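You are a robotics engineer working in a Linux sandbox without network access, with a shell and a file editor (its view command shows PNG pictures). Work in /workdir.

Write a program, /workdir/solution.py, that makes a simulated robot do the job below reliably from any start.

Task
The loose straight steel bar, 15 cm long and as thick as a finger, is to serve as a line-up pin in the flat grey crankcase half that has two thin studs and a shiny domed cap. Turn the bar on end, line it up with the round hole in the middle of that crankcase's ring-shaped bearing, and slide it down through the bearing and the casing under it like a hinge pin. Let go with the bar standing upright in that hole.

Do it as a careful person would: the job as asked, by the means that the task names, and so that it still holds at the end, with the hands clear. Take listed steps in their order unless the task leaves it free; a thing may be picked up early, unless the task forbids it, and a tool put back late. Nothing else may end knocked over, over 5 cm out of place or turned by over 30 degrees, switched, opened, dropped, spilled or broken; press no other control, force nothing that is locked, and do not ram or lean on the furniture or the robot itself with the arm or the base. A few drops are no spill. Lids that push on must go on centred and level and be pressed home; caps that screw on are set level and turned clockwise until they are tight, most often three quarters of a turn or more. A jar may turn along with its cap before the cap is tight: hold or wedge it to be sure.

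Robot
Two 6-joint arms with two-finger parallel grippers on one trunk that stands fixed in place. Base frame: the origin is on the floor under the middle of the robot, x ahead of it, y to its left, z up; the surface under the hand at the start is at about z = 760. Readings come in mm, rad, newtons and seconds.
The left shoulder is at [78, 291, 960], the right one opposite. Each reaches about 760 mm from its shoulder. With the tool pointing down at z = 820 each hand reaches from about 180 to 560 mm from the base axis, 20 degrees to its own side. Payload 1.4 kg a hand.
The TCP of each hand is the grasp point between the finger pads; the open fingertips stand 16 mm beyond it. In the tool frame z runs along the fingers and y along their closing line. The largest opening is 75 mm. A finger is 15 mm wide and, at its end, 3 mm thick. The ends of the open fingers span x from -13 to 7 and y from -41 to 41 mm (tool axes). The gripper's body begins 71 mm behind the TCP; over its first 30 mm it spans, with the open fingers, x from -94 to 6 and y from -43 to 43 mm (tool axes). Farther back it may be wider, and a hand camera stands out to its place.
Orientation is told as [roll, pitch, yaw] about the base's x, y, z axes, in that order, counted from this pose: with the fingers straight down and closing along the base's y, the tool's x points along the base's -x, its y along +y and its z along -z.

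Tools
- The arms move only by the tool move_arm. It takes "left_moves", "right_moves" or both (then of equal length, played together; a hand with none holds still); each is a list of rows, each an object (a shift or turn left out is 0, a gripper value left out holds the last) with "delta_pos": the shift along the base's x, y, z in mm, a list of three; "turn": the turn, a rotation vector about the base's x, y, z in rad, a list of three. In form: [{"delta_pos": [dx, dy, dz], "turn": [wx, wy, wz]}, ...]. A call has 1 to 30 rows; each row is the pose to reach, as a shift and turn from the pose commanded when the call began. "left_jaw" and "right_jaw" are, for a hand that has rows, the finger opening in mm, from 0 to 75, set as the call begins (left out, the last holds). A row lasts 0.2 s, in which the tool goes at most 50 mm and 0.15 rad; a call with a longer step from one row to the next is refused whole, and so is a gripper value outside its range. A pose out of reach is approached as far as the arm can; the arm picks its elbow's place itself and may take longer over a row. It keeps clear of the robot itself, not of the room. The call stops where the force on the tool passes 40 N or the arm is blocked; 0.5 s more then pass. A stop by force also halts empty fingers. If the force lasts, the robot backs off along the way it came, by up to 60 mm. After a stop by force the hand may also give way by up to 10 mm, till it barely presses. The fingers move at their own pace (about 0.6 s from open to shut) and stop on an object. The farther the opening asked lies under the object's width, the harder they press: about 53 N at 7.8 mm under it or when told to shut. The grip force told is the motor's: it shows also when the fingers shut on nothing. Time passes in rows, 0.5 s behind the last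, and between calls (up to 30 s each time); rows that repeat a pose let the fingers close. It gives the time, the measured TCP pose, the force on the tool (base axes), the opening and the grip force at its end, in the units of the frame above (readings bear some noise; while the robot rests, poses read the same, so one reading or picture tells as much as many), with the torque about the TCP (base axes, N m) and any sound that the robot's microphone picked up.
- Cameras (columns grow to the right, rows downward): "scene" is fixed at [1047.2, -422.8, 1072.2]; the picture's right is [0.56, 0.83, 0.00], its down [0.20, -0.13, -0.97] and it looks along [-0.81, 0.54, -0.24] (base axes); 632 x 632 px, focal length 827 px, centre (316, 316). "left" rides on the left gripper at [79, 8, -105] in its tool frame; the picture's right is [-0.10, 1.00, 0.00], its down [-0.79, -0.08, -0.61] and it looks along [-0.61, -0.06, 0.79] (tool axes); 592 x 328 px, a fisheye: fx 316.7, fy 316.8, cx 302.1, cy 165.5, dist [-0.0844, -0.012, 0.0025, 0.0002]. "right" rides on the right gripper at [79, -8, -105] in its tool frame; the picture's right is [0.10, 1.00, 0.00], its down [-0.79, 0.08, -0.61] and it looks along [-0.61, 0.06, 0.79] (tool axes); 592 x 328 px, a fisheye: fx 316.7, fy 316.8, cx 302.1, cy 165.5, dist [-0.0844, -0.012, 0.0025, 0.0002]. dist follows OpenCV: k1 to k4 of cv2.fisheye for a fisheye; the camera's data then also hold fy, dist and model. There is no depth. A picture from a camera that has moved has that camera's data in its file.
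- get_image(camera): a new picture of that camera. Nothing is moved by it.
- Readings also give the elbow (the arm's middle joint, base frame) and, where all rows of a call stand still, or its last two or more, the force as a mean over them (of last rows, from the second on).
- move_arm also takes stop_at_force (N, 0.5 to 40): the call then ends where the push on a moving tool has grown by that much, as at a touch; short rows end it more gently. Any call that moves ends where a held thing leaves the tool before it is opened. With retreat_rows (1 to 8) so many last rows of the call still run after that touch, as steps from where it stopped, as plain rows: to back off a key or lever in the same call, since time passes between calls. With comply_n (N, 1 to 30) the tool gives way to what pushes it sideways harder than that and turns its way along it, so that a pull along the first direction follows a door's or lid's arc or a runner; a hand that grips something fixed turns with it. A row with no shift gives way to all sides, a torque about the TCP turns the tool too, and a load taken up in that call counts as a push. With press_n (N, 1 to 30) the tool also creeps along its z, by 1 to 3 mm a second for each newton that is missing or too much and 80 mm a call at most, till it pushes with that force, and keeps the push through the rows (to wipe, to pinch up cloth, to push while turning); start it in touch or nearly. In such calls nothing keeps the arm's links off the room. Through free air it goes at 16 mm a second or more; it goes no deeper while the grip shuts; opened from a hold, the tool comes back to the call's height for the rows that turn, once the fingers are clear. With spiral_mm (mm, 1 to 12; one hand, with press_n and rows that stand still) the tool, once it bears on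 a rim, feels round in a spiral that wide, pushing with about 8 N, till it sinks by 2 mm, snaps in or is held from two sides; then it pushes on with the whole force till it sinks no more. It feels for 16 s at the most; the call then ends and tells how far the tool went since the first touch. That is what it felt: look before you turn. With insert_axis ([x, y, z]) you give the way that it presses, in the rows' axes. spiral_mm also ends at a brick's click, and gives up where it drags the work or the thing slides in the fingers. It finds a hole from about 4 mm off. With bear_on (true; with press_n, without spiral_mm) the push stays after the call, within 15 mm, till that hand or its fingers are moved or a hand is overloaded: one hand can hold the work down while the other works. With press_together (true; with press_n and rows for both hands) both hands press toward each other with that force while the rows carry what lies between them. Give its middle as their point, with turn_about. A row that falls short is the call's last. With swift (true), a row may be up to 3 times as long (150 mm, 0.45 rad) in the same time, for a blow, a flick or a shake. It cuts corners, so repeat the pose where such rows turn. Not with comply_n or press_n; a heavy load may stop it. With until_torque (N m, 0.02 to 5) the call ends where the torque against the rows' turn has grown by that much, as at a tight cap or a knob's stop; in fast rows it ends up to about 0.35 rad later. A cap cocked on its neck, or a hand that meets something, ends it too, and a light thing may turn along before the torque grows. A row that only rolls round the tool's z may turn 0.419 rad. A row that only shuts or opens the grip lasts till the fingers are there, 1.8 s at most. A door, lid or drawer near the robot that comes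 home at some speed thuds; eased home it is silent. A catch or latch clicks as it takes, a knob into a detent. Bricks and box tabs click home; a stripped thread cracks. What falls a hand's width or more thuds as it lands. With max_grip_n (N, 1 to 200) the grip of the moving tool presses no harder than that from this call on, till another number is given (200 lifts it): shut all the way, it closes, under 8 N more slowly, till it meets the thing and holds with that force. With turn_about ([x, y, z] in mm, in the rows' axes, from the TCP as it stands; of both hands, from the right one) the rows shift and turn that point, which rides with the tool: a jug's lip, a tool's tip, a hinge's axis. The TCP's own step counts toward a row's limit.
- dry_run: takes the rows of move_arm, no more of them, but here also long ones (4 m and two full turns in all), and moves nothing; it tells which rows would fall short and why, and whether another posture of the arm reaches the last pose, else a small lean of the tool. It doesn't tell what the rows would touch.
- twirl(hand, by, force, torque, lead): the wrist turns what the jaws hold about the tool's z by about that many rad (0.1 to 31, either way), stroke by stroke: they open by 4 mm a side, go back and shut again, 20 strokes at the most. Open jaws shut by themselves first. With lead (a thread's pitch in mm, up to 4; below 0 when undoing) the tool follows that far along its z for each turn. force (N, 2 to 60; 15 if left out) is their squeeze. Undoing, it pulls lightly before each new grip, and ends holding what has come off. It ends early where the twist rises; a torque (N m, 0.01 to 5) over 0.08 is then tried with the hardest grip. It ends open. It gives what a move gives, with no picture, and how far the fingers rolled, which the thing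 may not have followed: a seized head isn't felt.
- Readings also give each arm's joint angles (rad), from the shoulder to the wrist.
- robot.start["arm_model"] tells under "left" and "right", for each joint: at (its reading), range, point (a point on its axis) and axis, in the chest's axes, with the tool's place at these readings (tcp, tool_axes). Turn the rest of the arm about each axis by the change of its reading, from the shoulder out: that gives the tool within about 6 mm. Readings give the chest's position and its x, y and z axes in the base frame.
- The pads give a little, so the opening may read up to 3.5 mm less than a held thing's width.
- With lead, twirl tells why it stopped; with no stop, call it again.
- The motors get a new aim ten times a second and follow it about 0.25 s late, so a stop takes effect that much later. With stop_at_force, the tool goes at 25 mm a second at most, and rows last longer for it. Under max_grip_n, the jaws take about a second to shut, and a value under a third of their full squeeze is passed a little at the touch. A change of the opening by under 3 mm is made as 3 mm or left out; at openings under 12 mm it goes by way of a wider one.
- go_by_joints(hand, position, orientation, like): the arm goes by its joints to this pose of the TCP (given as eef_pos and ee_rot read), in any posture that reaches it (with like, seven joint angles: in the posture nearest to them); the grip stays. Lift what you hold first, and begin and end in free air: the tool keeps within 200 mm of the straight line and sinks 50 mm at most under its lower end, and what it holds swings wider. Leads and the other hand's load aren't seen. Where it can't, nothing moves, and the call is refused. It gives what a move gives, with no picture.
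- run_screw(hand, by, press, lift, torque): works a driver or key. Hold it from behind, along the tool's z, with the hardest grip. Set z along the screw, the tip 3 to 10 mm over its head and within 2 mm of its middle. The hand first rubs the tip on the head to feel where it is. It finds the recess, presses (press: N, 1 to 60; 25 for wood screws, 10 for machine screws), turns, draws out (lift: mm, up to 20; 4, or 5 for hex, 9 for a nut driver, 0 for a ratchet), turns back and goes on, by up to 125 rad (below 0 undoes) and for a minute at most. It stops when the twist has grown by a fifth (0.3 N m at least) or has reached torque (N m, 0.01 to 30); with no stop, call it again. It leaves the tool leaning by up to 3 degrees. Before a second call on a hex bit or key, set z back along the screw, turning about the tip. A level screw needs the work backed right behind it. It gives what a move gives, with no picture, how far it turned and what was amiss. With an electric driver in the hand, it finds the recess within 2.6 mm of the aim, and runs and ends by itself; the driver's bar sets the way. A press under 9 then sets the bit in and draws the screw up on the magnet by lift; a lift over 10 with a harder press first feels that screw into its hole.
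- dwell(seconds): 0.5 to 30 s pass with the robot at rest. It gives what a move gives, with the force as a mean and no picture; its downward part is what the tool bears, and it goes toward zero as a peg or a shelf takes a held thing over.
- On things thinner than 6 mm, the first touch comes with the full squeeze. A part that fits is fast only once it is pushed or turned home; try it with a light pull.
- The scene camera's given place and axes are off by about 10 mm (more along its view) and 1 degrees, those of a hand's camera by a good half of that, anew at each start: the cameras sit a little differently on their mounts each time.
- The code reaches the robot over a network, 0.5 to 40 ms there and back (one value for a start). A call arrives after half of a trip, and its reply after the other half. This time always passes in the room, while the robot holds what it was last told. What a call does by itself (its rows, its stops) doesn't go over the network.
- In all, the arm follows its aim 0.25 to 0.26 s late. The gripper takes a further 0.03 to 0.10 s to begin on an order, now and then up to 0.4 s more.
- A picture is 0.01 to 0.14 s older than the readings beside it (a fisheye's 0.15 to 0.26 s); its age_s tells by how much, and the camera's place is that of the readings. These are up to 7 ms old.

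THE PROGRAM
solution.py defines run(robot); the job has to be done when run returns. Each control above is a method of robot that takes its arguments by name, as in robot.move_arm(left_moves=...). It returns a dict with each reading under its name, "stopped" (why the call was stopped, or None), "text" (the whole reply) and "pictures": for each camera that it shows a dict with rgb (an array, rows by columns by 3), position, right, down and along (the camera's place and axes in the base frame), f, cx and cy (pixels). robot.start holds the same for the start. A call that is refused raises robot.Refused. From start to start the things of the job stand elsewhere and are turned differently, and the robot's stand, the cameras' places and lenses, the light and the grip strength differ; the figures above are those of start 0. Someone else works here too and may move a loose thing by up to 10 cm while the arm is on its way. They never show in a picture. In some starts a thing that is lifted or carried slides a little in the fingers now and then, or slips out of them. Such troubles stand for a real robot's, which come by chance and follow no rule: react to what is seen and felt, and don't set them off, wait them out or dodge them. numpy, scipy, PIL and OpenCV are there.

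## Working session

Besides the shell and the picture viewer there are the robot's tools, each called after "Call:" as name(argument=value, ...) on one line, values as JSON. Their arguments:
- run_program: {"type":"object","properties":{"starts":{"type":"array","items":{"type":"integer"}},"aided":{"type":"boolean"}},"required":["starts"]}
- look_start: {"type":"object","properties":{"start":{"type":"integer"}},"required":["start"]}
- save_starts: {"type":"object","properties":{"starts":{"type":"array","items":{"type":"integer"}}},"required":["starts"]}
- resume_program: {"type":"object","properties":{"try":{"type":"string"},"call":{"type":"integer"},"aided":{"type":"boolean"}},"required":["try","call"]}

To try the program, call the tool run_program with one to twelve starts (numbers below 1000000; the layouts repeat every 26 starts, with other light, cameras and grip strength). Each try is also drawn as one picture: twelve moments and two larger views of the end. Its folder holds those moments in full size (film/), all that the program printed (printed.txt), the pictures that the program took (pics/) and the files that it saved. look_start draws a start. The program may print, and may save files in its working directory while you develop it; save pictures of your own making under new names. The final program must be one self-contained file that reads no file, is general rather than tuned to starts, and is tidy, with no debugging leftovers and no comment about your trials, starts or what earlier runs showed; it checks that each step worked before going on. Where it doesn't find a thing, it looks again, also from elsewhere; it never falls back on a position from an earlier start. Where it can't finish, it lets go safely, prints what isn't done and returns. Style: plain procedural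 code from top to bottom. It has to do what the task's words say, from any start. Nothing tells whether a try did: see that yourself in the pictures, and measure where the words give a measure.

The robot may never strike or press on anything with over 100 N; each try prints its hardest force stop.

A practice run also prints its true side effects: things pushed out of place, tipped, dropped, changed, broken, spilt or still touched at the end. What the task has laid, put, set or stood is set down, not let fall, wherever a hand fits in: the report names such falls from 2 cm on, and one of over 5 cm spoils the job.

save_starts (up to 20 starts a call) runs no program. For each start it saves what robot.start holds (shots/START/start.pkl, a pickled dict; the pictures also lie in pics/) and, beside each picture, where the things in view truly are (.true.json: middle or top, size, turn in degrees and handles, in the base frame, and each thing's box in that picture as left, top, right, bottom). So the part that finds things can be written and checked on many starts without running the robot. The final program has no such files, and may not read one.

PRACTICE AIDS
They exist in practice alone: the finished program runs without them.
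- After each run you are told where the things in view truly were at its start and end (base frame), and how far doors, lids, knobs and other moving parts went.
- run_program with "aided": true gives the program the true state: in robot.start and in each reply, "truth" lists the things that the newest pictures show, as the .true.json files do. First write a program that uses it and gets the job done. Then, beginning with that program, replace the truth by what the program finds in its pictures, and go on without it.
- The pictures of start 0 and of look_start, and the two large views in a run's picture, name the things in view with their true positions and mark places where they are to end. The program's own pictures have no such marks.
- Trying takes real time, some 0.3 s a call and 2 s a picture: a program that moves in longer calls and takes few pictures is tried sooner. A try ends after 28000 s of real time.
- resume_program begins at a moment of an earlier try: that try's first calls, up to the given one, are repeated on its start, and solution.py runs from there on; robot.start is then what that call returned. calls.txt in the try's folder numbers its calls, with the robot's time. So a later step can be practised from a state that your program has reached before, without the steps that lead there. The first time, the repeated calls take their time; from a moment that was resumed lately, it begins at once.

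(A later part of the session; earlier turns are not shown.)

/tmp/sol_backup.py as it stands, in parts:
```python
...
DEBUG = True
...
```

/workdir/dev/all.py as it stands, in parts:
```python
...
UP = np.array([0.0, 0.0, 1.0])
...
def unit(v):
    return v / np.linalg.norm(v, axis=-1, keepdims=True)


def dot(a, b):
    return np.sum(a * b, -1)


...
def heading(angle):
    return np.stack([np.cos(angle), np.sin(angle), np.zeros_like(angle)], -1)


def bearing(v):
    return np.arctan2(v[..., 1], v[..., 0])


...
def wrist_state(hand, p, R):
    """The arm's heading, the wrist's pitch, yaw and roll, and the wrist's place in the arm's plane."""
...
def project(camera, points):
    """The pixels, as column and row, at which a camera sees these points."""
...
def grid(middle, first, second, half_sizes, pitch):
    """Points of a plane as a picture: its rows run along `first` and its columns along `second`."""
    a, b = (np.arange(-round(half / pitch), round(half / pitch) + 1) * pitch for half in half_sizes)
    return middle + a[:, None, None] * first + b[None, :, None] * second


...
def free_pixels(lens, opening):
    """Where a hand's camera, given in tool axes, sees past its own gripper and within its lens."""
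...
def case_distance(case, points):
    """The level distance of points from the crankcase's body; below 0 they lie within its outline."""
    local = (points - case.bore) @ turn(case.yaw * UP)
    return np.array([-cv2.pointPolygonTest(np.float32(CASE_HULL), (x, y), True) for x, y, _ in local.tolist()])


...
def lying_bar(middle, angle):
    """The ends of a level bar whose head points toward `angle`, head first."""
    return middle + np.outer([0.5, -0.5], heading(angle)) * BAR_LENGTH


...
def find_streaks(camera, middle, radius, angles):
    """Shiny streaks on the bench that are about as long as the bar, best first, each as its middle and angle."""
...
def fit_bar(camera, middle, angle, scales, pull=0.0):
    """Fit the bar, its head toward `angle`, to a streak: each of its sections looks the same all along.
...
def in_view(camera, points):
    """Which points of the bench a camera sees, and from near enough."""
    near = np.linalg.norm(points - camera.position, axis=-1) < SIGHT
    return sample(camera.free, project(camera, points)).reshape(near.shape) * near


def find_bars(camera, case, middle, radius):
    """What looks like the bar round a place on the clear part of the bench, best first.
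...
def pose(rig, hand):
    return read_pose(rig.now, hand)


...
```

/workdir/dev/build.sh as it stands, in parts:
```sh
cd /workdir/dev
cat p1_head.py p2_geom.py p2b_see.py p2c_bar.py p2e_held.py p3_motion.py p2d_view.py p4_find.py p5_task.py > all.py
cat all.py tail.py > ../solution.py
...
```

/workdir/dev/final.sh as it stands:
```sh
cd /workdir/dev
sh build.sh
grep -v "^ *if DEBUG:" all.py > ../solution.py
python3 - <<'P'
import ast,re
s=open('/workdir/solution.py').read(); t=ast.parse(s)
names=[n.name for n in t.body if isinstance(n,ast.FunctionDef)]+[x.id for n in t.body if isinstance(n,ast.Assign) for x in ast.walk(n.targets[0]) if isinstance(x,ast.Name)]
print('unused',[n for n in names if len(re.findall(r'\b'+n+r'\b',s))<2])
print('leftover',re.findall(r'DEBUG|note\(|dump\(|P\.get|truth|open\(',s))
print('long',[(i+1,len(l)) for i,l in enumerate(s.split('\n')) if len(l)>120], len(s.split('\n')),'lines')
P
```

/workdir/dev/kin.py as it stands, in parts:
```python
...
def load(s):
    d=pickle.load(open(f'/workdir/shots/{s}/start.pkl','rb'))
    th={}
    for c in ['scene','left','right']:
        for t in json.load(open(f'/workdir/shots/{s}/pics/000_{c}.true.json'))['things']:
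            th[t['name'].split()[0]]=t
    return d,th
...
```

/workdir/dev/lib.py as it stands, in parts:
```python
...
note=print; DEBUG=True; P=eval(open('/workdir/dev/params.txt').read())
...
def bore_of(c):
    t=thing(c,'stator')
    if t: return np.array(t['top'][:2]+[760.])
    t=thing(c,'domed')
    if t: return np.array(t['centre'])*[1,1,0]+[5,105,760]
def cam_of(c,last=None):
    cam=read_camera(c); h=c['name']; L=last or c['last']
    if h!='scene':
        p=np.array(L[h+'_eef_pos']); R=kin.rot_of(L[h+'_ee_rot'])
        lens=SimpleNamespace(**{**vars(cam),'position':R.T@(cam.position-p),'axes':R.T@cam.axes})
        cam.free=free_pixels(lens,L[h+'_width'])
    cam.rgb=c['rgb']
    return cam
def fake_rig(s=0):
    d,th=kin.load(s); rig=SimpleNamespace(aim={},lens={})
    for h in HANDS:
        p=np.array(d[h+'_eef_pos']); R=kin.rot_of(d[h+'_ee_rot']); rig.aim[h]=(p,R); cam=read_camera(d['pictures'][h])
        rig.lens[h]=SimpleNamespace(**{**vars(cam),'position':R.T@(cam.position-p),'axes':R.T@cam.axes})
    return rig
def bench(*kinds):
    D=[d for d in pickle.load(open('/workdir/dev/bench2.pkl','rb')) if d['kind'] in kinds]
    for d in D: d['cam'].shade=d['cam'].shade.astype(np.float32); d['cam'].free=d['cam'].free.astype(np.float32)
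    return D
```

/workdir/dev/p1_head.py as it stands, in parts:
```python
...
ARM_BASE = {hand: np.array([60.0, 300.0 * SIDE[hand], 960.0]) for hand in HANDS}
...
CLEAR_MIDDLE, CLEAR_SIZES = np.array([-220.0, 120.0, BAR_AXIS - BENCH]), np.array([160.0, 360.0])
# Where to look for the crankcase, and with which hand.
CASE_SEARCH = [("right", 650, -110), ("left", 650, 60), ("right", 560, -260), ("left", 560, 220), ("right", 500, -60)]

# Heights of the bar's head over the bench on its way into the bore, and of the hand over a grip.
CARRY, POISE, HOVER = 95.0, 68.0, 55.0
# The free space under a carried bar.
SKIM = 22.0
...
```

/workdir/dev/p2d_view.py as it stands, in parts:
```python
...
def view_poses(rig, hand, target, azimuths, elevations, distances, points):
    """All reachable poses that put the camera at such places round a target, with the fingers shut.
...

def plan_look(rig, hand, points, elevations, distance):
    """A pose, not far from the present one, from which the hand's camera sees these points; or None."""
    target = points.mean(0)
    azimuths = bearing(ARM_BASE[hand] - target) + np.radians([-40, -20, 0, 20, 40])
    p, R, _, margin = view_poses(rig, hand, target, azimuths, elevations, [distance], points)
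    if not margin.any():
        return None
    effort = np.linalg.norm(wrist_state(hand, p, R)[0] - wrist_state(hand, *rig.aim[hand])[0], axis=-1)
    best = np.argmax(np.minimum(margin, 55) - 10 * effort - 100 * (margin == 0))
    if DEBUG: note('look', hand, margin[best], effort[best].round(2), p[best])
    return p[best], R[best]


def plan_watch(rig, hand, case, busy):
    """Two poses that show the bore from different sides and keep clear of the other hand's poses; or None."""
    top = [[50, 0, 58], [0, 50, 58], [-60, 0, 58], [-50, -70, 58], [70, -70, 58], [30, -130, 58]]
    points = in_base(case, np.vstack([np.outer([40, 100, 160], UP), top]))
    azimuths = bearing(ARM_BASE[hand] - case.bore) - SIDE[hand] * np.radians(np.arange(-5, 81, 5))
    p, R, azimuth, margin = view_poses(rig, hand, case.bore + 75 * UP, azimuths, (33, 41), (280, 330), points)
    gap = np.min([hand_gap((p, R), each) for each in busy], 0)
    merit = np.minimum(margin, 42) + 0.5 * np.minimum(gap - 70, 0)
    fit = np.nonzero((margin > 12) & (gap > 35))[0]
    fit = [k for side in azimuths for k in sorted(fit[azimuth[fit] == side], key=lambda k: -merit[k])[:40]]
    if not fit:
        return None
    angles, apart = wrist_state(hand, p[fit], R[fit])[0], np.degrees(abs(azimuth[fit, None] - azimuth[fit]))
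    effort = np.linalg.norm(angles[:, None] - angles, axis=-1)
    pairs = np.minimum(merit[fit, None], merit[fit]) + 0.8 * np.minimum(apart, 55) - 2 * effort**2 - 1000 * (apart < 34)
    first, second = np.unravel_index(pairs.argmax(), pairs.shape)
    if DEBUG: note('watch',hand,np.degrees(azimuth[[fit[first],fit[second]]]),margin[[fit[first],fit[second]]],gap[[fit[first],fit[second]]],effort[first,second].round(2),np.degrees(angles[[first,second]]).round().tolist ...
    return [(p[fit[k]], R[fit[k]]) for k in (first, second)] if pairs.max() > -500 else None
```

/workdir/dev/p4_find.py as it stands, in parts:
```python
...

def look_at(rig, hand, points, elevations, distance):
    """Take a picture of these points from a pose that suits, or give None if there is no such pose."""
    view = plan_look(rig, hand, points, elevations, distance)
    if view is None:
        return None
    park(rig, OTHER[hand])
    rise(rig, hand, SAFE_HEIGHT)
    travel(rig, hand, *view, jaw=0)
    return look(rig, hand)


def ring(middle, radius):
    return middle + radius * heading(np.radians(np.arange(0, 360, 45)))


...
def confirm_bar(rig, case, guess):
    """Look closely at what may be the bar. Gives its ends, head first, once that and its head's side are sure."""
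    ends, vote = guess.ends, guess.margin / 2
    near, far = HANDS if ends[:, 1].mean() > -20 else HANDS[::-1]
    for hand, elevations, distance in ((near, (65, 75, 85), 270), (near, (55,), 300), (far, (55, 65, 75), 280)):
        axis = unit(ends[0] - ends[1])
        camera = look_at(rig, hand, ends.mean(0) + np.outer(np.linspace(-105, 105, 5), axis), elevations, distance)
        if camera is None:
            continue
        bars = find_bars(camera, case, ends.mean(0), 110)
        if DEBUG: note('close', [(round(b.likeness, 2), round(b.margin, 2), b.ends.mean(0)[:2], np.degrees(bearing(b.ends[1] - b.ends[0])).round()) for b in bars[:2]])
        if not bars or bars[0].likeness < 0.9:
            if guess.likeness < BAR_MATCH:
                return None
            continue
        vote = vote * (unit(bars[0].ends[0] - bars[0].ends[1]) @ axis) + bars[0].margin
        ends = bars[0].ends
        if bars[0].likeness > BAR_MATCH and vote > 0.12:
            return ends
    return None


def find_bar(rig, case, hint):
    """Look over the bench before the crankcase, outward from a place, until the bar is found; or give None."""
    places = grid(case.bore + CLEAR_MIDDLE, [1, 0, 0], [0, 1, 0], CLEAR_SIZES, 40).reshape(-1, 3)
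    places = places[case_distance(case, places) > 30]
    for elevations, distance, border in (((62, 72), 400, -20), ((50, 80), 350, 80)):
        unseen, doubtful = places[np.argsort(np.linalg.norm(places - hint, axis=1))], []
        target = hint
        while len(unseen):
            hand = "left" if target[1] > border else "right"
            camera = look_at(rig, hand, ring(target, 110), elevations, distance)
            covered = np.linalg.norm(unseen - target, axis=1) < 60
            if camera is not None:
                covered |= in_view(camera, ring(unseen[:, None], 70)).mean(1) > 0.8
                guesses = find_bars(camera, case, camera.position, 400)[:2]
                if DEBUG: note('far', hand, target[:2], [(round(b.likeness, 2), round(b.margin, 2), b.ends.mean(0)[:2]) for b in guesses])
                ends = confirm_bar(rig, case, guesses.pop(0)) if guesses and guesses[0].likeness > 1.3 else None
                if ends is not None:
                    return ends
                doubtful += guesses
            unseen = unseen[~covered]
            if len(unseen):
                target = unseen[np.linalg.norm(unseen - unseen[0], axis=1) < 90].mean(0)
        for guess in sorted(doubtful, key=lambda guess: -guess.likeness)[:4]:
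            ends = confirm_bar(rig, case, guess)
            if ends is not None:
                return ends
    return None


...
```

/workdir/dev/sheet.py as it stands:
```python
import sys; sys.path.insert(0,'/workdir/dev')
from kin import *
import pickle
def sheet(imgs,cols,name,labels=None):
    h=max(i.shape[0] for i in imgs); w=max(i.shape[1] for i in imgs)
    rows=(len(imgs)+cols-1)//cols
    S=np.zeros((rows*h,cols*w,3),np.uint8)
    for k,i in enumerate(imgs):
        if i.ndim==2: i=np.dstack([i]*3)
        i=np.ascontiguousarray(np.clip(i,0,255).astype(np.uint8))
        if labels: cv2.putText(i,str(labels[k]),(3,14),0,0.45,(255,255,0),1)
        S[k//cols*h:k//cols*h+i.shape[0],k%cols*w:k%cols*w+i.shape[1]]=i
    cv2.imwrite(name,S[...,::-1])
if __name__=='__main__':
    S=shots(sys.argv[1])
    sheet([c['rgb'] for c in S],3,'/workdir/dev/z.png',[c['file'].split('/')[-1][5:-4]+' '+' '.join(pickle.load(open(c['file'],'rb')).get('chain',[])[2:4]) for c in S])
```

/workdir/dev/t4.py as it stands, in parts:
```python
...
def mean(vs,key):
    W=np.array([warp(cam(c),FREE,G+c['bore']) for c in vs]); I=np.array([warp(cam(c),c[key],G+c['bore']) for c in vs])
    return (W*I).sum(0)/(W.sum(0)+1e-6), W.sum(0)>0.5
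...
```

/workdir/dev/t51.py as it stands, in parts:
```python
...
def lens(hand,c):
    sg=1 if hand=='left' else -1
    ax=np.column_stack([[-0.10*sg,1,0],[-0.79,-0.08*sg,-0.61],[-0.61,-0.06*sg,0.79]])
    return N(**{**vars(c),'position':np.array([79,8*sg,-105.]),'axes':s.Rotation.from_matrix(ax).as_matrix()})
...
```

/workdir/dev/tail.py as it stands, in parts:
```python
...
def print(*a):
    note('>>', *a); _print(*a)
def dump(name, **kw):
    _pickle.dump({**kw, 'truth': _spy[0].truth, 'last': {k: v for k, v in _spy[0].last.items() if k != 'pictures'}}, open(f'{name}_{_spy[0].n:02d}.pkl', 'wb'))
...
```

View /workdir/dev/v233_1.png

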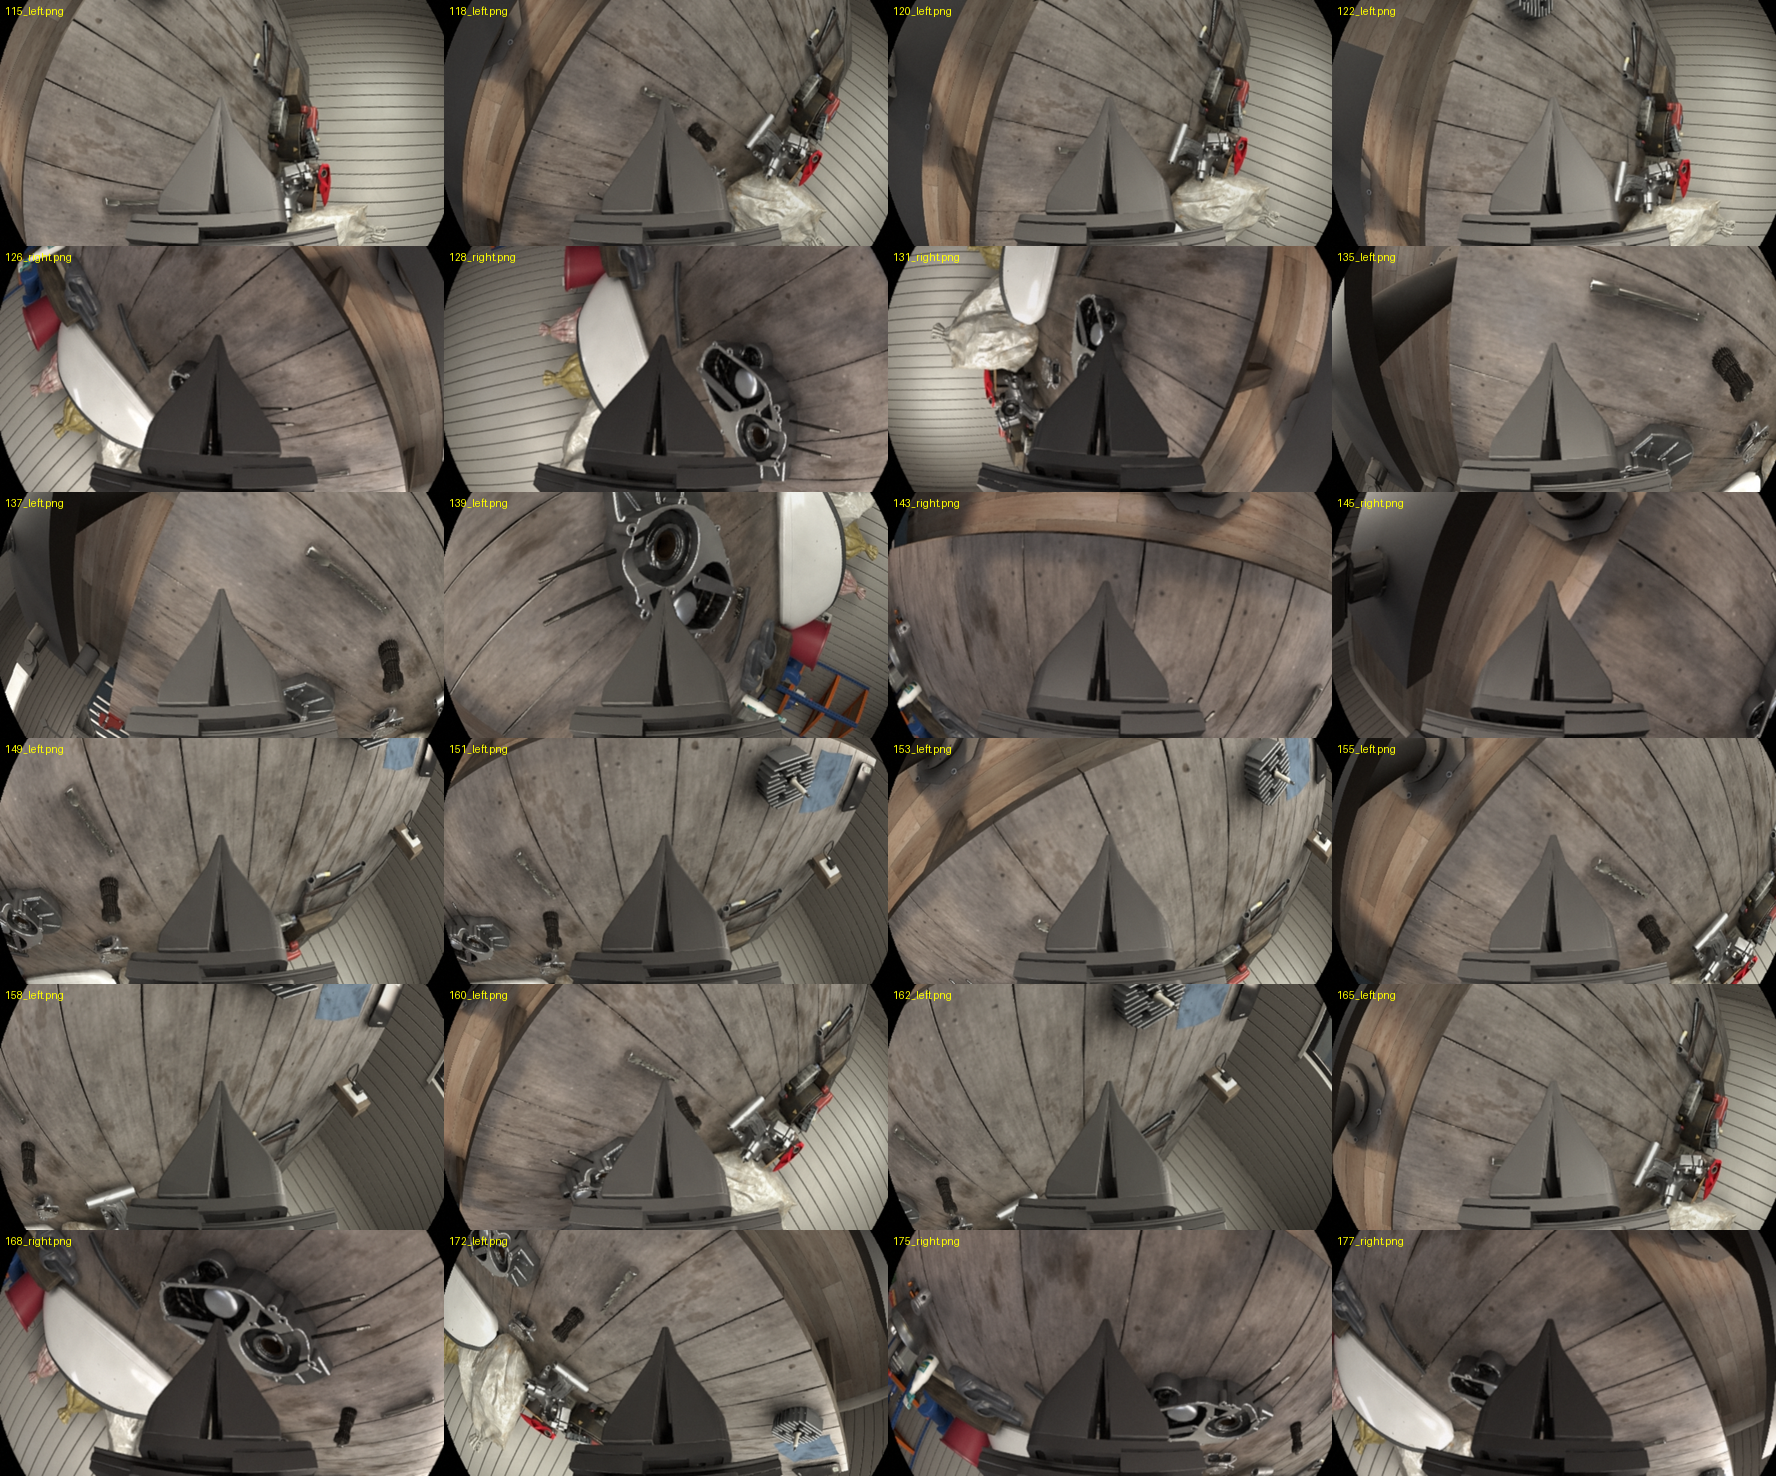

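```bash
cd /workdir/dev && cat lib.py | head -80; for f in t35 t38 t40 t41 t42; do echo "== $f"; cat $f.py | head -50; done; ls /workdir/runs | cut -d_ -f1 | uniq -c | tr '\n' ' '; ls /workdir/runs/022_start*/ | head -40
```

```text
import sys; sys.path.insert(0,'/workdir/dev')
import kin, pickle, glob, time
from sheet import sheet
note=print; DEBUG=True; P=eval(open('/workdir/dev/params.txt').read())
for f in ('p1_head','p2_geom','p2b_see','p2c_bar','p2e_held','p2d_view'):
    try: exec(compile(open(f'/workdir/dev/{f}.py').read(),f,'exec'))
    except FileNotFoundError: pass
np.set_printoptions(precision=1,suppress=True,linewidth=170)
def chain(c): return pickle.load(open(c['file'],'rb')).get('chain',[])
def thing(c,name):
    for t in c['truth'] or []:
        if t['name'].startswith(name): return t
def bore_of(c):
    t=thing(c,'stator')
    if t: return np.array(t['top'][:2]+[760.])
    t=thing(c,'domed')
    if t: return np.array(t['centre'])*[1,1,0]+[5,105,760]
def cam_of(c,last=None):
    cam=read_camera(c); h=c['name']; L=last or c['last']
    if h!='scene':
        p=np.array(L[h+'_eef_pos']); R=kin.rot_of(L[h+'_ee_rot'])
        lens=SimpleNamespace(**{**vars(cam),'position':R.T@(cam.position-p),'axes':R.T@cam.axes})
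        cam.free=free_pixels(lens,L[h+'_width'])
    cam.rgb=c['rgb']
    return cam
def fake_rig(s=0):
    d,th=kin.load(s); rig=SimpleNamespace(aim={},lens={})
    for h in HANDS:
        p=np.array(d[h+'_eef_pos']); R=kin.rot_of(d[h+'_ee_rot']); rig.aim[h]=(p,R); cam=read_camera(d['pictures'][h])
        rig.lens[h]=SimpleNamespace(**{**vars(cam),'position':R.T@(cam.position-p),'axes':R.T@cam.axes})
    return rig
def bench(*kinds):
    D=[d for d in pickle.load(open('/workdir/dev/bench2.pkl','rb')) if d['kind'] in kinds]
    for d in D: d['cam'].shade=d['cam'].shade.astype(np.float32); d['cam'].free=d['cam'].free.astype(np.float32)
    return D
== t35
from lib import *
import lib; lib.note=lambda *a:None
P.clear(); P["show"]=2.5; P.update(eval('dict(%s)'%(sys.argv[1] if len(sys.argv)>1 else '')))
if len(sys.argv)>2: exec(open(sys.argv[2]).read(),vars(lib)); triangulate_bar=lib.triangulate_bar
D=pickle.load(open('held.pkl','rb')); runs={}; fin=[]; err=[]
for d in D:
    s=pickle.load(open(d['f'],'rb'))
    E=triangulate_bar(s['sights'],d['ends'],d['H'])
    if E is None: print(d['f'][14:],'NONE'); continue
    a=unit(E[1]-E[0]); err.append(E.mean(0)-d['mid'])
    if d['pose'] is None:
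        if abs(d['b']['centre'][2]-835)<1.5 and d['b']['tilt'] in (91,92): fin.append(np.degrees(a[:2]))
    else: runs.setdefault(d['run'],[]).append((d['f'][-6:-4],np.degrees(a@d['pose'][1])))
dev=[]
for r,v in runs.items():
    A=np.array([x[1] for x in v])
    if len(A)>1:
        e=np.linalg.norm(A-A.mean(0),axis=1)*np.sqrt(len(A)/(len(A)-1)); dev+=list(e)
        if e.max()>P.get('show',2): print(r,[x[0] for x in v],e.round(1))
fin=np.array(fin); err=np.array(err); np.set_printoptions(precision=2)
print('held n',len(dev),'rms',np.sqrt(np.mean(np.square(dev))).round(2),'max',np.max(dev).round(1),'| final n',len(fin),'mean',fin.mean(0),'rms',np.sqrt((fin**2).sum(1).mean()).round(2),'max',np.linalg.norm(fin,axis=1).max().round(1),'| mid',err.mean(0),err.std(0),abs(err).max(0))
== t38
from lib import *
import lib
P.clear(); P.update(eval('dict(%s)'%(sys.argv[1] if len(sys.argv)>1 else '')))
exec(open('p4_find.py').read(),vars(lib)); L=[]; lib.note=lambda *a:L.append(a)
if len(sys.argv)>2: exec(open(sys.argv[2]).read(),vars(lib))
D=pickle.load(open('track.pkl','rb')); rng=np.random.default_rng(1); E=[]; none=0
for d in D:
    cam=d['cam']; cam.shade=cam.shade.astype(np.float32); cam.free=cam.free.astype(np.float32)
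    ends=d['ends']; ax=unit(ends[0]-ends[1]); sd=np.cross(UP,ax); loc=(ends.mean(0)-d['p'])
    noise=rng.normal(0,8,2)
    if abs(loc@sd)>40: continue
    prior=ends+(noise[0]+P.get('off',0)*rng.choice([-1,1]))*ax+noise[1]*sd
    lib.look=lambda rig,hand:cam; L.clear()
    e=lib.track_bar(None,None,prior); facing=int(np.sign(d['R'][:,0]@ax)); vis=in_view(cam,ends+np.outer([8,-8],ax))
    if e is None: none+=1; P.get('q') or print(d['f'],'facing',facing,vis,'NONE',L[-1][1] and L[-1][1][:2]); continue
    m=e.mean(0)-ends.mean(0); E.append([m@ax,m@sd,facing])
    if abs(m@ax)>20 or abs(m@sd)>16: P.get('q') or print(d['f'],'facing',facing,vis,np.round([m@ax,m@sd]),L[-1][1][:2])
E=np.array(E)
for f in (1,-1): e=E[E[:,2]==f]; print('facing',f,len(e),'mean',e[:,:2].mean(0),'std',e[:,:2].std(0),'bad',(abs(e[:,0])>22).sum())
print('none',none)
== t40
from lib import *
import lib
for f in ('p3_motion','p4_find','p5_task'): exec(open(f+'.py').read(),vars(lib))
lib.note=lambda *a:None
rig=fake_rig(0); rig.misses=[]
rng=np.random.default_rng(0)
for x,y in product((607,657,707),(-7,-107)):
    case=SimpleNamespace(bore=np.array([x,y,760.]),yaw=0.)
    opt=lib.pin_options(rig,case); print('bore',x,y,[(o[0],round(o[2],2)) for o in opt])
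    for k in range(8):
        m=case.bore+[rng.uniform(-330,-130),rng.uniform(10,380),7.5]; bar=m+np.outer([.5,-.5],heading(np.float64(rng.uniform(0,6.28))))*150
        if lib.clearance(case,np.linspace(*bar,5))<15: continue
        g=lib.plan_pin_grip(rig,case,opt,bar)
        s=''
        if g.merit<0.03:
            r,spot=lib.plan_relay(rig,case,opt,bar)
            s='NONE' if r is None else f'{r.hand} f{r.facing} m{r.merit:.2f} -> {(spot.mean(0)-case.bore)[:2]} {np.degrees(bearing(spot[0]-spot[1])):.0f} pin {lib.plan_pin_grip(rig,case,opt,spot).merit:.2f}'
        print('  ',(m-case.bore)[:2],f'{np.degrees(bearing(bar[0]-bar[1])):.0f}',g.hand,f'{g.merit:.2f}',s)
== t41
from lib import *
import lib
for f in ('p3_motion','p4_find','p5_task'): exec(open(f+'.py').read(),vars(lib))
lib.note=lambda *a:None
rig=fake_rig(0); rig.misses=[]; lib.holds_bar=lambda *a:True
rng=np.random.default_rng(0); out=[]
def fol(rig,hand,path,jaw=None,**k):
    out[:]=path; return True
lib.follow=fol
def check(case,g,bar,p,R,tag):
    p0,R0=lib.pick_pose(bar,g); rig.aim[g.hand]=(p0+38*UP,R0); t=time.time(); lib.carry(rig,case,g,p,R); t=time.time()-t
    hr=np.array([lib.headroom(case,g,*q) for q in out]); sl=np.array([slack(g.hand,*q) for q in out])
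    com=np.array([riding(*q,lib.held_ends(g)).mean(0)[2]-760 for q in out]); head=np.array([riding(*q,lib.held_ends(g))[0,2]-760 for q in out])
    tip=np.degrees(np.linalg.norm(turn_between(out[-1][1],R)))
    bad=hr.min()<15 or sl.min()<0 or tip>1 or head.max()>80
    if bad or P.get('all'): print(tag,case.bore[:2],(bar.mean(0)-case.bore)[:2],g.hand,len(out),'hr %.0f %.0f'%(hr.min(),hr.max()),'slack %.2f'%sl.min(),'tip %.0f'%tip,'head',head[::4].round(),'%.2fs'%t)
    return com[:len(com)//2].mean()
C=[]
for x,y in product((607,657,707),(-7,-57,-107)):
    case=SimpleNamespace(bore=np.array([x,y,760.]),yaw=0.); opt=lib.pin_options(rig,case)
    for k in range(10):
        m=case.bore+[rng.uniform(-330,-130),rng.uniform(10,380),7.5]; bar=lying_bar(m,np.float64(rng.uniform(0,6.28)))
        if lib.clearance(case,np.linspace(*bar,5))<15: continue
        g=lib.plan_pin_grip(rig,case,opt,bar)
        if g.merit<0.03:
            r,spot=lib.plan_relay(rig,case,opt,bar)
            if r is None: print('NONE',case.bore,bar); continue
            check(case,r,bar,*lib.pick_pose(spot,r),'relay'); bar=spot; g=lib.plan_pin_grip(rig,case,opt,bar)
        p,R=lib.pin_pose(g.hand,case,g.slant,100); C.append(check(case,g,bar,p+210*lib.backward(g.hand,case),R,'pin'))
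print(len(C),np.mean(C))
== t42
exec(open('t41.py').read().split('C=[]')[0])
def parts(hand,p,R):
    angles,o,up=wrist_state(hand,p,R); span=np.hypot(o,up)
    bend=np.arccos(np.clip((span**2-UPPER_ARM**2-FOREARM**2)/(2*UPPER_ARM*FOREARM),-1,1))
    upper=np.arctan2(o,up)-np.arctan2(FOREARM*np.sin(bend),UPPER_ARM+FOREARM*np.cos(bend)); flex=angles[1]-upper-bend-FOREARM_KINK
    balls=riding(p,R,HAND_BALLS[:,:3]); trunk=np.hypot(balls[:,0],np.maximum(balls[:,2]-TRUNK_HEIGHT,0))-HAND_BALLS[:,3]-TRUNK_RADIUS
    return np.array([(508-span)/100,(span-170)/100,trunk.min()/100,1.5-abs(flex),1.4-abs(angles[2]),2-abs(angles[3])])
np.set_printoptions(precision=2)
for x,y in product((607,657,707),(-7,-57,-107)):
    case=SimpleNamespace(bore=np.array([x,y,760.])+np.r_[rng.normal(0,7,2),0],yaw=0.); opt=lib.pin_options(rig,case); W=[]; T=[]
    for k in range(150):
        m=case.bore+[rng.uniform(-330,-130),rng.uniform(-20,380),7.5]; bar=lying_bar(m,np.float64(rng.uniform(0,6.28)))
        if lib.clearance(case,np.linspace(*bar,5))<15: continue
        g=lib.plan_pin_grip(rig,case,opt,bar)
        if g.merit<0.03: continue
        p,R=lib.pin_pose(g.hand,case,g.slant,100); p0,R0=lib.pick_pose(bar,g); rig.aim[g.hand]=(p0+38*UP,R0); lib.carry(rig,case,g,*lib.stand_off(g.hand,case,g.slant))
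        S=np.array([parts(g.hand,*q) for q in out]); W.append(S.min(0)); T.append(np.degrees(np.linalg.norm(turn_between(out[-1][1],R))))
        if S.min()<-0.05: i=S.min(1).argmin(); print('   ',g.hand,(m-case.bore)[:2].round(),round(np.degrees(bearing(bar[0]-bar[1]))),i,len(out),S[i])
    print(x,y,len(W),np.min(W,0),max(T))
      1 002       1 004       1 005       1 006       1 007      12 008       2 009      12 010       1 011       2 012      12 013      12 014       6 015       6 016       4 017       5 018      12 019       3 020      12 021      12 022       4 023      12 024      12 025       2 026 /workdir/runs/022_start128/:
calls.txt
film
film.png
log.txt
pics
printed.txt
shot_01_right.pkl
shot_02_left.pkl
shot_03_left.pkl
shot_04_left.pkl
shot_05_left.pkl
shot_06_left.pkl
shot_07_left.pkl
shot_08_left.pkl
shot_09_right.pkl
shot_10_right.pkl
shot_11_right.pkl
shot_12_right.pkl
shot_13_right.pkl
shot_14_right.pkl
shot_15_right.pkl
shot_16_right.pkl
sights_12.pkl
sights_14.pkl
sights_16.pkl
solution.py

/workdir/runs/022_start129/:
calls.txt
film
film.png
log.txt
pics
printed.txt
shot_01_right.pkl
shot_02_left.pkl
shot_03_left.pkl
shot_04_left.pkl
shot_05_left.pkl
```

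```bash
cd /workdir/dev && cat > t52.py <<'P'
from lib import *
import lib; lib.note=lambda *a:None
from multiprocessing import Pool
fs=sorted(f for r in ('013','014','021','022','023','020') for f in glob.glob(f'/workdir/runs/{r}_start*/shot_*.pkl'))
def one(f):
    s=pickle.load(open(f,'rb')); ch=s.get('chain',[]); r=s['reply']; h=s['cam']
    if h=='scene' or not ({'find_bar','confirm_bar','find_case'}&set(ch)): return
    tr=r.get('truth') or []; b=[t for t in tr if t['name'].startswith('ext')]
    if not b or abs(b[0]['centre'][2]-769)>3: return
    c={**r['pictures'][h],'name':h,'truth':tr,'last':s['last']}
    if h+'_eef_pos' not in s['last']: return
    cam=cam_of(c); bore=bore_of(c)
    if bore is None: bore=np.array([b[0]['centre'][0]+240,b[0]['centre'][1]-200,760.])
    case=SimpleNamespace(bore=bore,yaw=0.)
    true=lying_bar(np.array(b[0]['centre'],float),np.radians(b[0]['yaw']))
    if in_view(cam,np.linspace(*true,15)).mean()<0.95: return
    v=true.mean(0)-cam.position; ax=unit(true[0]-true[1]); al=unit(v)@ax
    bs=find_bars(cam,case,true.mean(0),110)
    good=[x for x in bs if np.linalg.norm(x.ends.mean(0)-true.mean(0))<45 and abs(unit(x.ends[0]-x.ends[1])@ax)>0.98]
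    return dict(f=f,along=abs(al),dirx=(np.sign(al)*ax),d=np.linalg.norm(v),like=good[0].likeness if good else 0,margin=good[0].margin if good else 0,kind=ch[2:5])
with Pool(2) as p: R=[r for r in p.map(one,fs,8) if r]
pickle.dump(R,open('along.pkl','wb'))
A=np.array([[r['along'],r['d'],r['like'],r['margin']] for r in R]); np.set_printoptions(precision=2)
for lo,hi in ((0,330),(330,560)):
  for a0,a1 in ((0,.1),(.1,.2),(.2,.3),(.3,.4),(.4,.5),(.5,.6),(.6,.9)):
    m=(A[:,0]>=a0)&(A[:,0]<a1)&(A[:,1]>=lo)&(A[:,1]<hi)
    if m.any(): print(lo,a0,m.sum(),'likeness pct 0/10/50',np.percentile(A[m,2],[0,10,50]),'margin',np.percentile(A[m,3],[10,50]))
P
time OMP_NUM_THREADS=1 python3 t52.py; cat p2d_view.py p4_find.py | grep -n DEBUG
```

```text
0 0 26 likeness pct 0/10/50 [1.85 2.63 3.03] margin [0.16 0.23]
0 0.1 32 likeness pct 0/10/50 [1.51 2.66 3.05] margin [0.13 0.27]
0 0.2 31 likeness pct 0/10/50 [2.15 2.38 3.13] margin [0.12 0.26]
0 0.3 26 likeness pct 0/10/50 [2.16 2.97 3.14] margin [0.18 0.25]
0 0.4 2 likeness pct 0/10/50 [2.61 2.67 2.91] margin [0.24 0.26]
0 0.5 2 likeness pct 0/10/50 [2.65 2.69 2.84] margin [0.18 0.21]
330 0 18 likeness pct 0/10/50 [2.67 2.82 3.06] margin [0.16 0.23]
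330 0.1 17 likeness pct 0/10/50 [2.24 2.58 3.05] margin [0.11 0.22]
330 0.2 17 likeness pct 0/10/50 [2.29 2.43 2.86] margin [0.1  0.24]
330 0.3 15 likeness pct 0/10/50 [1.72 1.96 3.23] margin [0.12 0.27]
330 0.4 24 likeness pct 0/10/50 [-0.5   2.07  3.11] margin [0.12 0.2 ]
330 0.5 11 likeness pct 0/10/50 [-0.58 -0.43  2.44] margin [0.01 0.14]
330 0.6 5 likeness pct 0/10/50 [1.1  1.1  2.53] margin [0.01 0.14]
34:    if DEBUG: note('look', hand, margin[best], effort[best].round(2), p[best])
54:    if DEBUG: note('watch',hand,np.degrees(azimuth[[fit[first],fit[second]]]),margin[[fit[first],fit[second]]],gap[[fit[first],fit[second]]],effort[first,second].round(2),np.degrees(angles[[first,second]]).round().tolist())
95:            if DEBUG: note('case', round(quality, 2), as_seen_by(camera, fitted, case))
111:        if DEBUG: note('close', [(round(b.likeness, 2), round(b.margin, 2), b.ends.mean(0)[:2], np.degrees(bearing(b.ends[1] - b.ends[0])).round()) for b in bars[:2]])
137:                if DEBUG: note('far', hand, target[:2], [(round(b.likeness, 2), round(b.margin, 2), b.ends.mean(0)[:2]) for b in guesses])
163:    if DEBUG: note('track', fit and (round(fit.likeness, 2), round(fit.gain, 2), (fit.ends - bar)[:, :2].round().tolist()))
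180:        if DEBUG: note('ref', round(quality, 2), fitted.position - camera.position, np.degrees(turn_between(camera.axes, fitted.axes)))
196:        if DEBUG: note('fit', round(quality, 2))
199:    if DEBUG: dump('sights', sights=sights, ends=ends, heights=heights, case=case)
real	1m45.413s
user	3m17.422s
sys	0m7.855s
```

```bash
cd /workdir/dev && mkdir -p bak7 && cp p*.py bak7/ && python3 - <<'P'
import re
s=open('p2d_view.py').read()
old=s[s.index('def plan_look('):s.index('def plan_watch(')]
print(old)
new='''def plan_look(rig, hand, points, elevations, distance, axis):
    """A pose near the present one from which the camera sees these points, square to an axis if it can; or None."""
    target = points.mean(0)
    azimuths = bearing(ARM_BASE[hand] - target) + np.radians([-40, -20, 0, 20, 40])
    p, R, _, margin = view_poses(rig, hand, target, azimuths, elevations, [distance], points)
    if not margin.any():
        return None
    effort = np.linalg.norm(wrist_state(hand, p, R)[0] - wrist_state(hand, *rig.aim[hand])[0], axis=-1)
    slant = np.maximum(abs(unit(target - p - R @ rig.lens[hand].position) @ axis) - 0.15, 0)
    best = np.argmax(np.minimum(margin, 55) - 10 * effort - 150 * slant - 200 * (margin == 0))
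    if DEBUG: note('look', hand, margin[best], effort[best].round(2), slant[best].round(2), p[best])
    return p[best], R[best]


'''
open('p2d_view.py','w').write(s.replace(old,new))
s=open('p4_find.py').read()
s=s.replace('''def look_at(rig, hand, points, elevations, distance):
    """Take a picture of these points from a pose that suits, or give None if there is no such pose."""
    view = plan_look(rig, hand, points, elevations, distance)''','''def look_at(rig, hand, points, elevations, distance, axis=(0, 0, 0)):
    """Take a picture of these points from a pose that suits, or give None if there is no such pose."""
    view = plan_look(rig, hand, points, elevations, distance, axis)''')
s=s.replace('''    """Look closely at what may be the bar. Gives its ends, head first, once that and its head's side are sure."""
''','''    """Look closely at what may be the bar. Gives its ends, head first, once that and its head's side are sure.

    The looks are square to the bar: seen along its length, it can lose its highlight and blend into the bench.
    """
''')
s=s.replace('''        camera = look_at(rig, hand, ends.mean(0) + np.outer(np.linspace(-105, 105, 5), axis), elevations, distance)
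''','''        line = ends.mean(0) + np.outer(np.linspace(-105, 105, 5), axis)
        camera = look_at(rig, hand, line, elevations, distance, axis)
''')
s=s.replace('''    for elevations, distance, border in (((62, 72), 400, -20), ((50, 80), 350, 80)):''','''    for elevations, distance, radius, border in BAR_SEARCH:''')
s=s.replace('''                covered |= in_view(camera, ring(unseen[:, None], 70)).mean(1) > 0.8
''','''                below = np.linalg.norm((unseen - camera.position)[:, :2], axis=1) < radius
                covered |= below & (in_view(camera, ring(unseen[:, None], 70)).mean(1) > 0.8)
''')
open('p4_find.py','w').write(s)
s=open('p1_head.py').read()
s=s.replace('''("right", 500, -60)]
''','''("right", 500, -60)]
# Rounds of looking for the bar: the camera's elevations in degrees and its distance, the radius
# under it that counts as searched, and the y from which the left hand takes over from the right.
BAR_SEARCH = [((62, 72), 400, 500, -20), ((80, 88), 330, 130, -20), ((50, 65), 350, 500, 80)]
''')
open('p1_head.py','w').write(s)
P
sh final.sh; cat > t53.py <<'P'
from lib import *
import lib
for f in ('p3_motion','p4_find','p5_task'): exec(open(f+'.py').read(),vars(lib))
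lib.note=lambda *a:None
rig=fake_rig(0); rng=np.random.default_rng(0)
S=[];none=0
for k in range(60):
    case=SimpleNamespace(bore=np.array([rng.choice([607,657,707]),rng.choice([-7,-57,-107]),760.]),yaw=0.)
    m=case.bore+[rng.uniform(-350,-90),rng.uniform(-60,420),7.5]; ax=heading(np.float64(rng.uniform(0,6.28)))
    h='left' if m[1]>-20 else 'right'; line=m+np.outer(np.linspace(-105,105,5),ax); row=[]
    for a in (np.zeros(3),ax):
        v=lib.plan_look(rig,h,line,(65,75,85),270,a)
        if v is None: row+= [np.nan,np.nan]; continue
        L=rig.lens[h]; room=ndimage.distance_transform_edt(np.pad(free_pixels(L,0),1))[1:-1,1:-1]
        row+=[abs(unit(m-v[0]-v[1]@L.position)@ax),ndimage.map_coordinates(room,project(L,(line-v[0])@v[1]).T[::-1],order=0).min()]
    S.append(row)
S=np.array(S); np.set_printoptions(precision=2); print('none',np.isnan(S).sum(0)); print(np.nanpercentile(S,[0,10,50,90,100],axis=0))
# coverage of the search rounds
lib.park=lambda *a:None; lib.rise=lambda *a:None; lib.find_bars=lambda *a:[]
def trav(rig,hand,p,R,**k): rig.aim[hand]=(p,R); return True
lib.travel=trav; cams=[]
def look(rig,hand):
    p,R=rig.aim[hand]; L=rig.lens[hand]; c=SimpleNamespace(**{**vars(L),'position':p+R@L.position,'axes':R@L.axes,'free':free_pixels(L,0)}); cams.append(c); return c
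lib.look=look; ALL=list(lib.BAR_SEARCH)
for bore in ([607,-107,760.],[657,-57,760.],[707,-7,760.]):
    case=SimpleNamespace(bore=np.array(bore),yaw=0.)
    pl=grid(case.bore+CLEAR_MIDDLE,[1,0,0],[0,1,0],CLEAR_SIZES-20,20).reshape(-1,3); pl=pl[case_distance(case,pl)>40]
    angs=np.radians(np.arange(0,180,30)); ok=np.zeros((len(pl),len(angs)),bool)
    for rnd in ALL:
        lib.BAR_SEARCH=[rnd]; cams.clear(); lib.find_bar(rig,case,np.array([400,100,767.5]))
        for c in cams:
            for j,a in enumerate(angs):
                ln=pl[:,None]+np.linspace(-75,75,7)[:,None]*heading(a)
                ok[:,j]|=(in_view(c,ln).mean(1)>0.8)&(abs(unit(pl-c.position)@heading(a))<0.38)
        print(bore,rnd,len(cams),'pictures; seen squarely so far %.3f'%ok.mean())
P
OMP_NUM_THREADS=1 python3 t53.py
```

```text
def plan_look(rig, hand, points, elevations, distance):
    """A pose, not far from the present one, from which the hand's camera sees these points; or None."""
    target = points.mean(0)
    azimuths = bearing(ARM_BASE[hand] - target) + np.radians([-40, -20, 0, 20, 40])
    p, R, _, margin = view_poses(rig, hand, target, azimuths, elevations, [distance], points)
    if not margin.any():
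        return None
    effort = np.linalg.norm(wrist_state(hand, p, R)[0] - wrist_state(hand, *rig.aim[hand])[0], axis=-1)
    best = np.argmax(np.minimum(margin, 55) - 10 * effort - 100 * (margin == 0))
    if DEBUG: note('look', hand, margin[best], effort[best].round(2), p[best])
    return p[best], R[best]



unused []
leftover []
long [] 1224 lines
none [0 0 0 0]
[[ 0.01 31.58  0.01 32.02]
 [ 0.06 52.43  0.04 52.42]
 [ 0.25 55.    0.08 55.  ]
 [ 0.36 57.02  0.14 57.28]
 [ 0.39 61.85  0.18 59.  ]]
[607, -107, 760.0] ((62, 72), 400, 500, -20) 8 pictures; seen squarely so far 0.810
[607, -107, 760.0] ((80, 88), 330, 130, -20) 17 pictures; seen squarely so far 1.000
[607, -107, 760.0] ((50, 65), 350, 500, 80) 13 pictures; seen squarely so far 1.000
[657, -57, 760.0] ((62, 72), 400, 500, -20) 9 pictures; seen squarely so far 0.878
[657, -57, 760.0] ((80, 88), 330, 130, -20) 18 pictures; seen squarely so far 1.000
[657, -57, 760.0] ((50, 65), 350, 500, 80) 11 pictures; seen squarely so far 1.000
[707, -7, 760.0] ((62, 72), 400, 500, -20) 8 pictures; seen squarely so far 0.770
[707, -7, 760.0] ((80, 88), 330, 130, -20) 19 pictures; seen squarely so far 1.000
[707, -7, 760.0] ((50, 65), 350, 500, 80) 10 pictures; seen squarely so far 1.000
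```

```bash
cd /workdir/dev && cat > t54.py <<'P'
from lib import *
import lib; lib.note=lambda *a:None
from multiprocessing import Pool
fs=sorted(f for r in ('013','014','015','016','017','018','020','021','022','023') for f in glob.glob(f'/workdir/runs/{r}_start*/shot_*.pkl'))
def best(cam,bar):
    angle=bearing(bar[0]-bar[1])
    st=find_streaks(cam,bar.mean(0),60,angle+np.radians(np.arange(-16,17,4)))
    fits=[fit_bar(cam,p+heading(w)*dot(bar.mean(0)-p,heading(w)),w,[1.0],pull=0.3) for p,w in st[:4]]
    return max(fits,key=lambda f:f.likeness+f.gain/2,default=None)
def one(f):
    s=pickle.load(open(f,'rb')); ch=s.get('chain',[]); r=s['reply']; h=s['cam']
    if 'track_bar' not in ch: return
    tr=r.get('truth') or []; b=[t for t in tr if t['name'].startswith('ext')]
    if not b or abs(b[0]['centre'][2]-769)>3: return
    cam=cam_of({**r['pictures'][h],'name':h,'truth':tr,'last':s['last']})
    true=lying_bar(np.array(b[0]['centre'],float),np.radians(b[0]['yaw']+180)); ax=unit(true[0]-true[1]); sd=np.cross(UP,ax)
    p=np.array(s['last'][h+'_eef_pos'])
    if abs((true.mean(0)-p)@sd)>35: return
    a=best(cam,true); out=[f[14:],a.likeness if a else -9,a.gain if a else 0,*(((a.ends-true).mean(0)@np.c_[ax,sd]) if a else (0,0))]
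    for sg in (1,-1):
        q=best(cam,true+sg*85*sd); out+=[q.likeness if q else -9, abs((q.ends-true).mean(0)@sd-sg*85) if q else 99]
    return out
with Pool(2) as p: R=[r for r in p.map(one,fs,8) if r]
A=np.array([r[1:] for r in R]); np.set_printoptions(precision=2)
print(len(A),'true pct 0/2/5/10/50',np.percentile(A[:,0],[0,2,5,10,50]))
for r in R:
    if r[1]<1.3: print(r[0],np.array(r[1:5]))
F=np.r_[A[:,4:6],A[:,6:8]]
for th in (0.3,0.4,0.5,0.7,1.0): print(th,'bare bench passes',(F[:,0]>th).mean().round(2),'and within 30 mm',((F[:,0]>th)&(F[:,1]<30)).mean().round(2))
P
time OMP_NUM_THREADS=1 python3 t54.py
```

```text
228 true pct 0/2/5/10/50 [-4.37  0.95  1.12  1.45  2.09]
013_start15/shot_06_right.pkl [ 1.26  0.81 -2.96 -1.03]
016_start15/shot_09_right.pkl [1.06 0.94 0.43 2.48]
016_start15/shot_10_right.pkl [0.94 0.99 1.16 3.47]
016_start15/shot_14_right.pkl [1.02 0.99 0.49 3.99]
016_start15/shot_15_right.pkl [1.05 0.83 1.24 2.45]
016_start15/shot_16_right.pkl [ 0.96  0.93 -0.18  3.99]
016_start15/shot_19_right.pkl [ 1.18  1.4  -1.53  3.54]
016_start15/shot_20_right.pkl [ 1.14  1.01 -0.03  3.5 ]
016_start15/shot_21_right.pkl [ 1.09  1.17 -0.55  1.52]
016_start15/shot_22_right.pkl [ 1.11  1.23 -0.23  2.49]
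016_start15/shot_25_left.pkl [ 0.95  0.64  9.   -5.  ]
018_start54/shot_06_left.pkl [-4.37  0.09 -6.94  5.16]
021_start122/shot_04_right.pkl [0.98 0.66 2.51 5.98]
021_start122/shot_13_right.pkl [ -2.29   0.69 -23.07   9.1 ]
021_start123/shot_04_left.pkl [-4.24  0.33  7.6   5.  ]
022_start145/shot_04_right.pkl [ 1.24  0.81  5.16 -1.92]
0.3 bare bench passes 0.12 and within 30 mm 0.1
0.4 bare bench passes 0.11 and within 30 mm 0.09
0.5 bare bench passes 0.11 and within 30 mm 0.09
0.7 bare bench passes 0.1 and within 30 mm 0.08
1.0 bare bench passes 0.07 and within 30 mm 0.06
real	0m59.228s
user	1m50.325s
sys	0m6.142s
```

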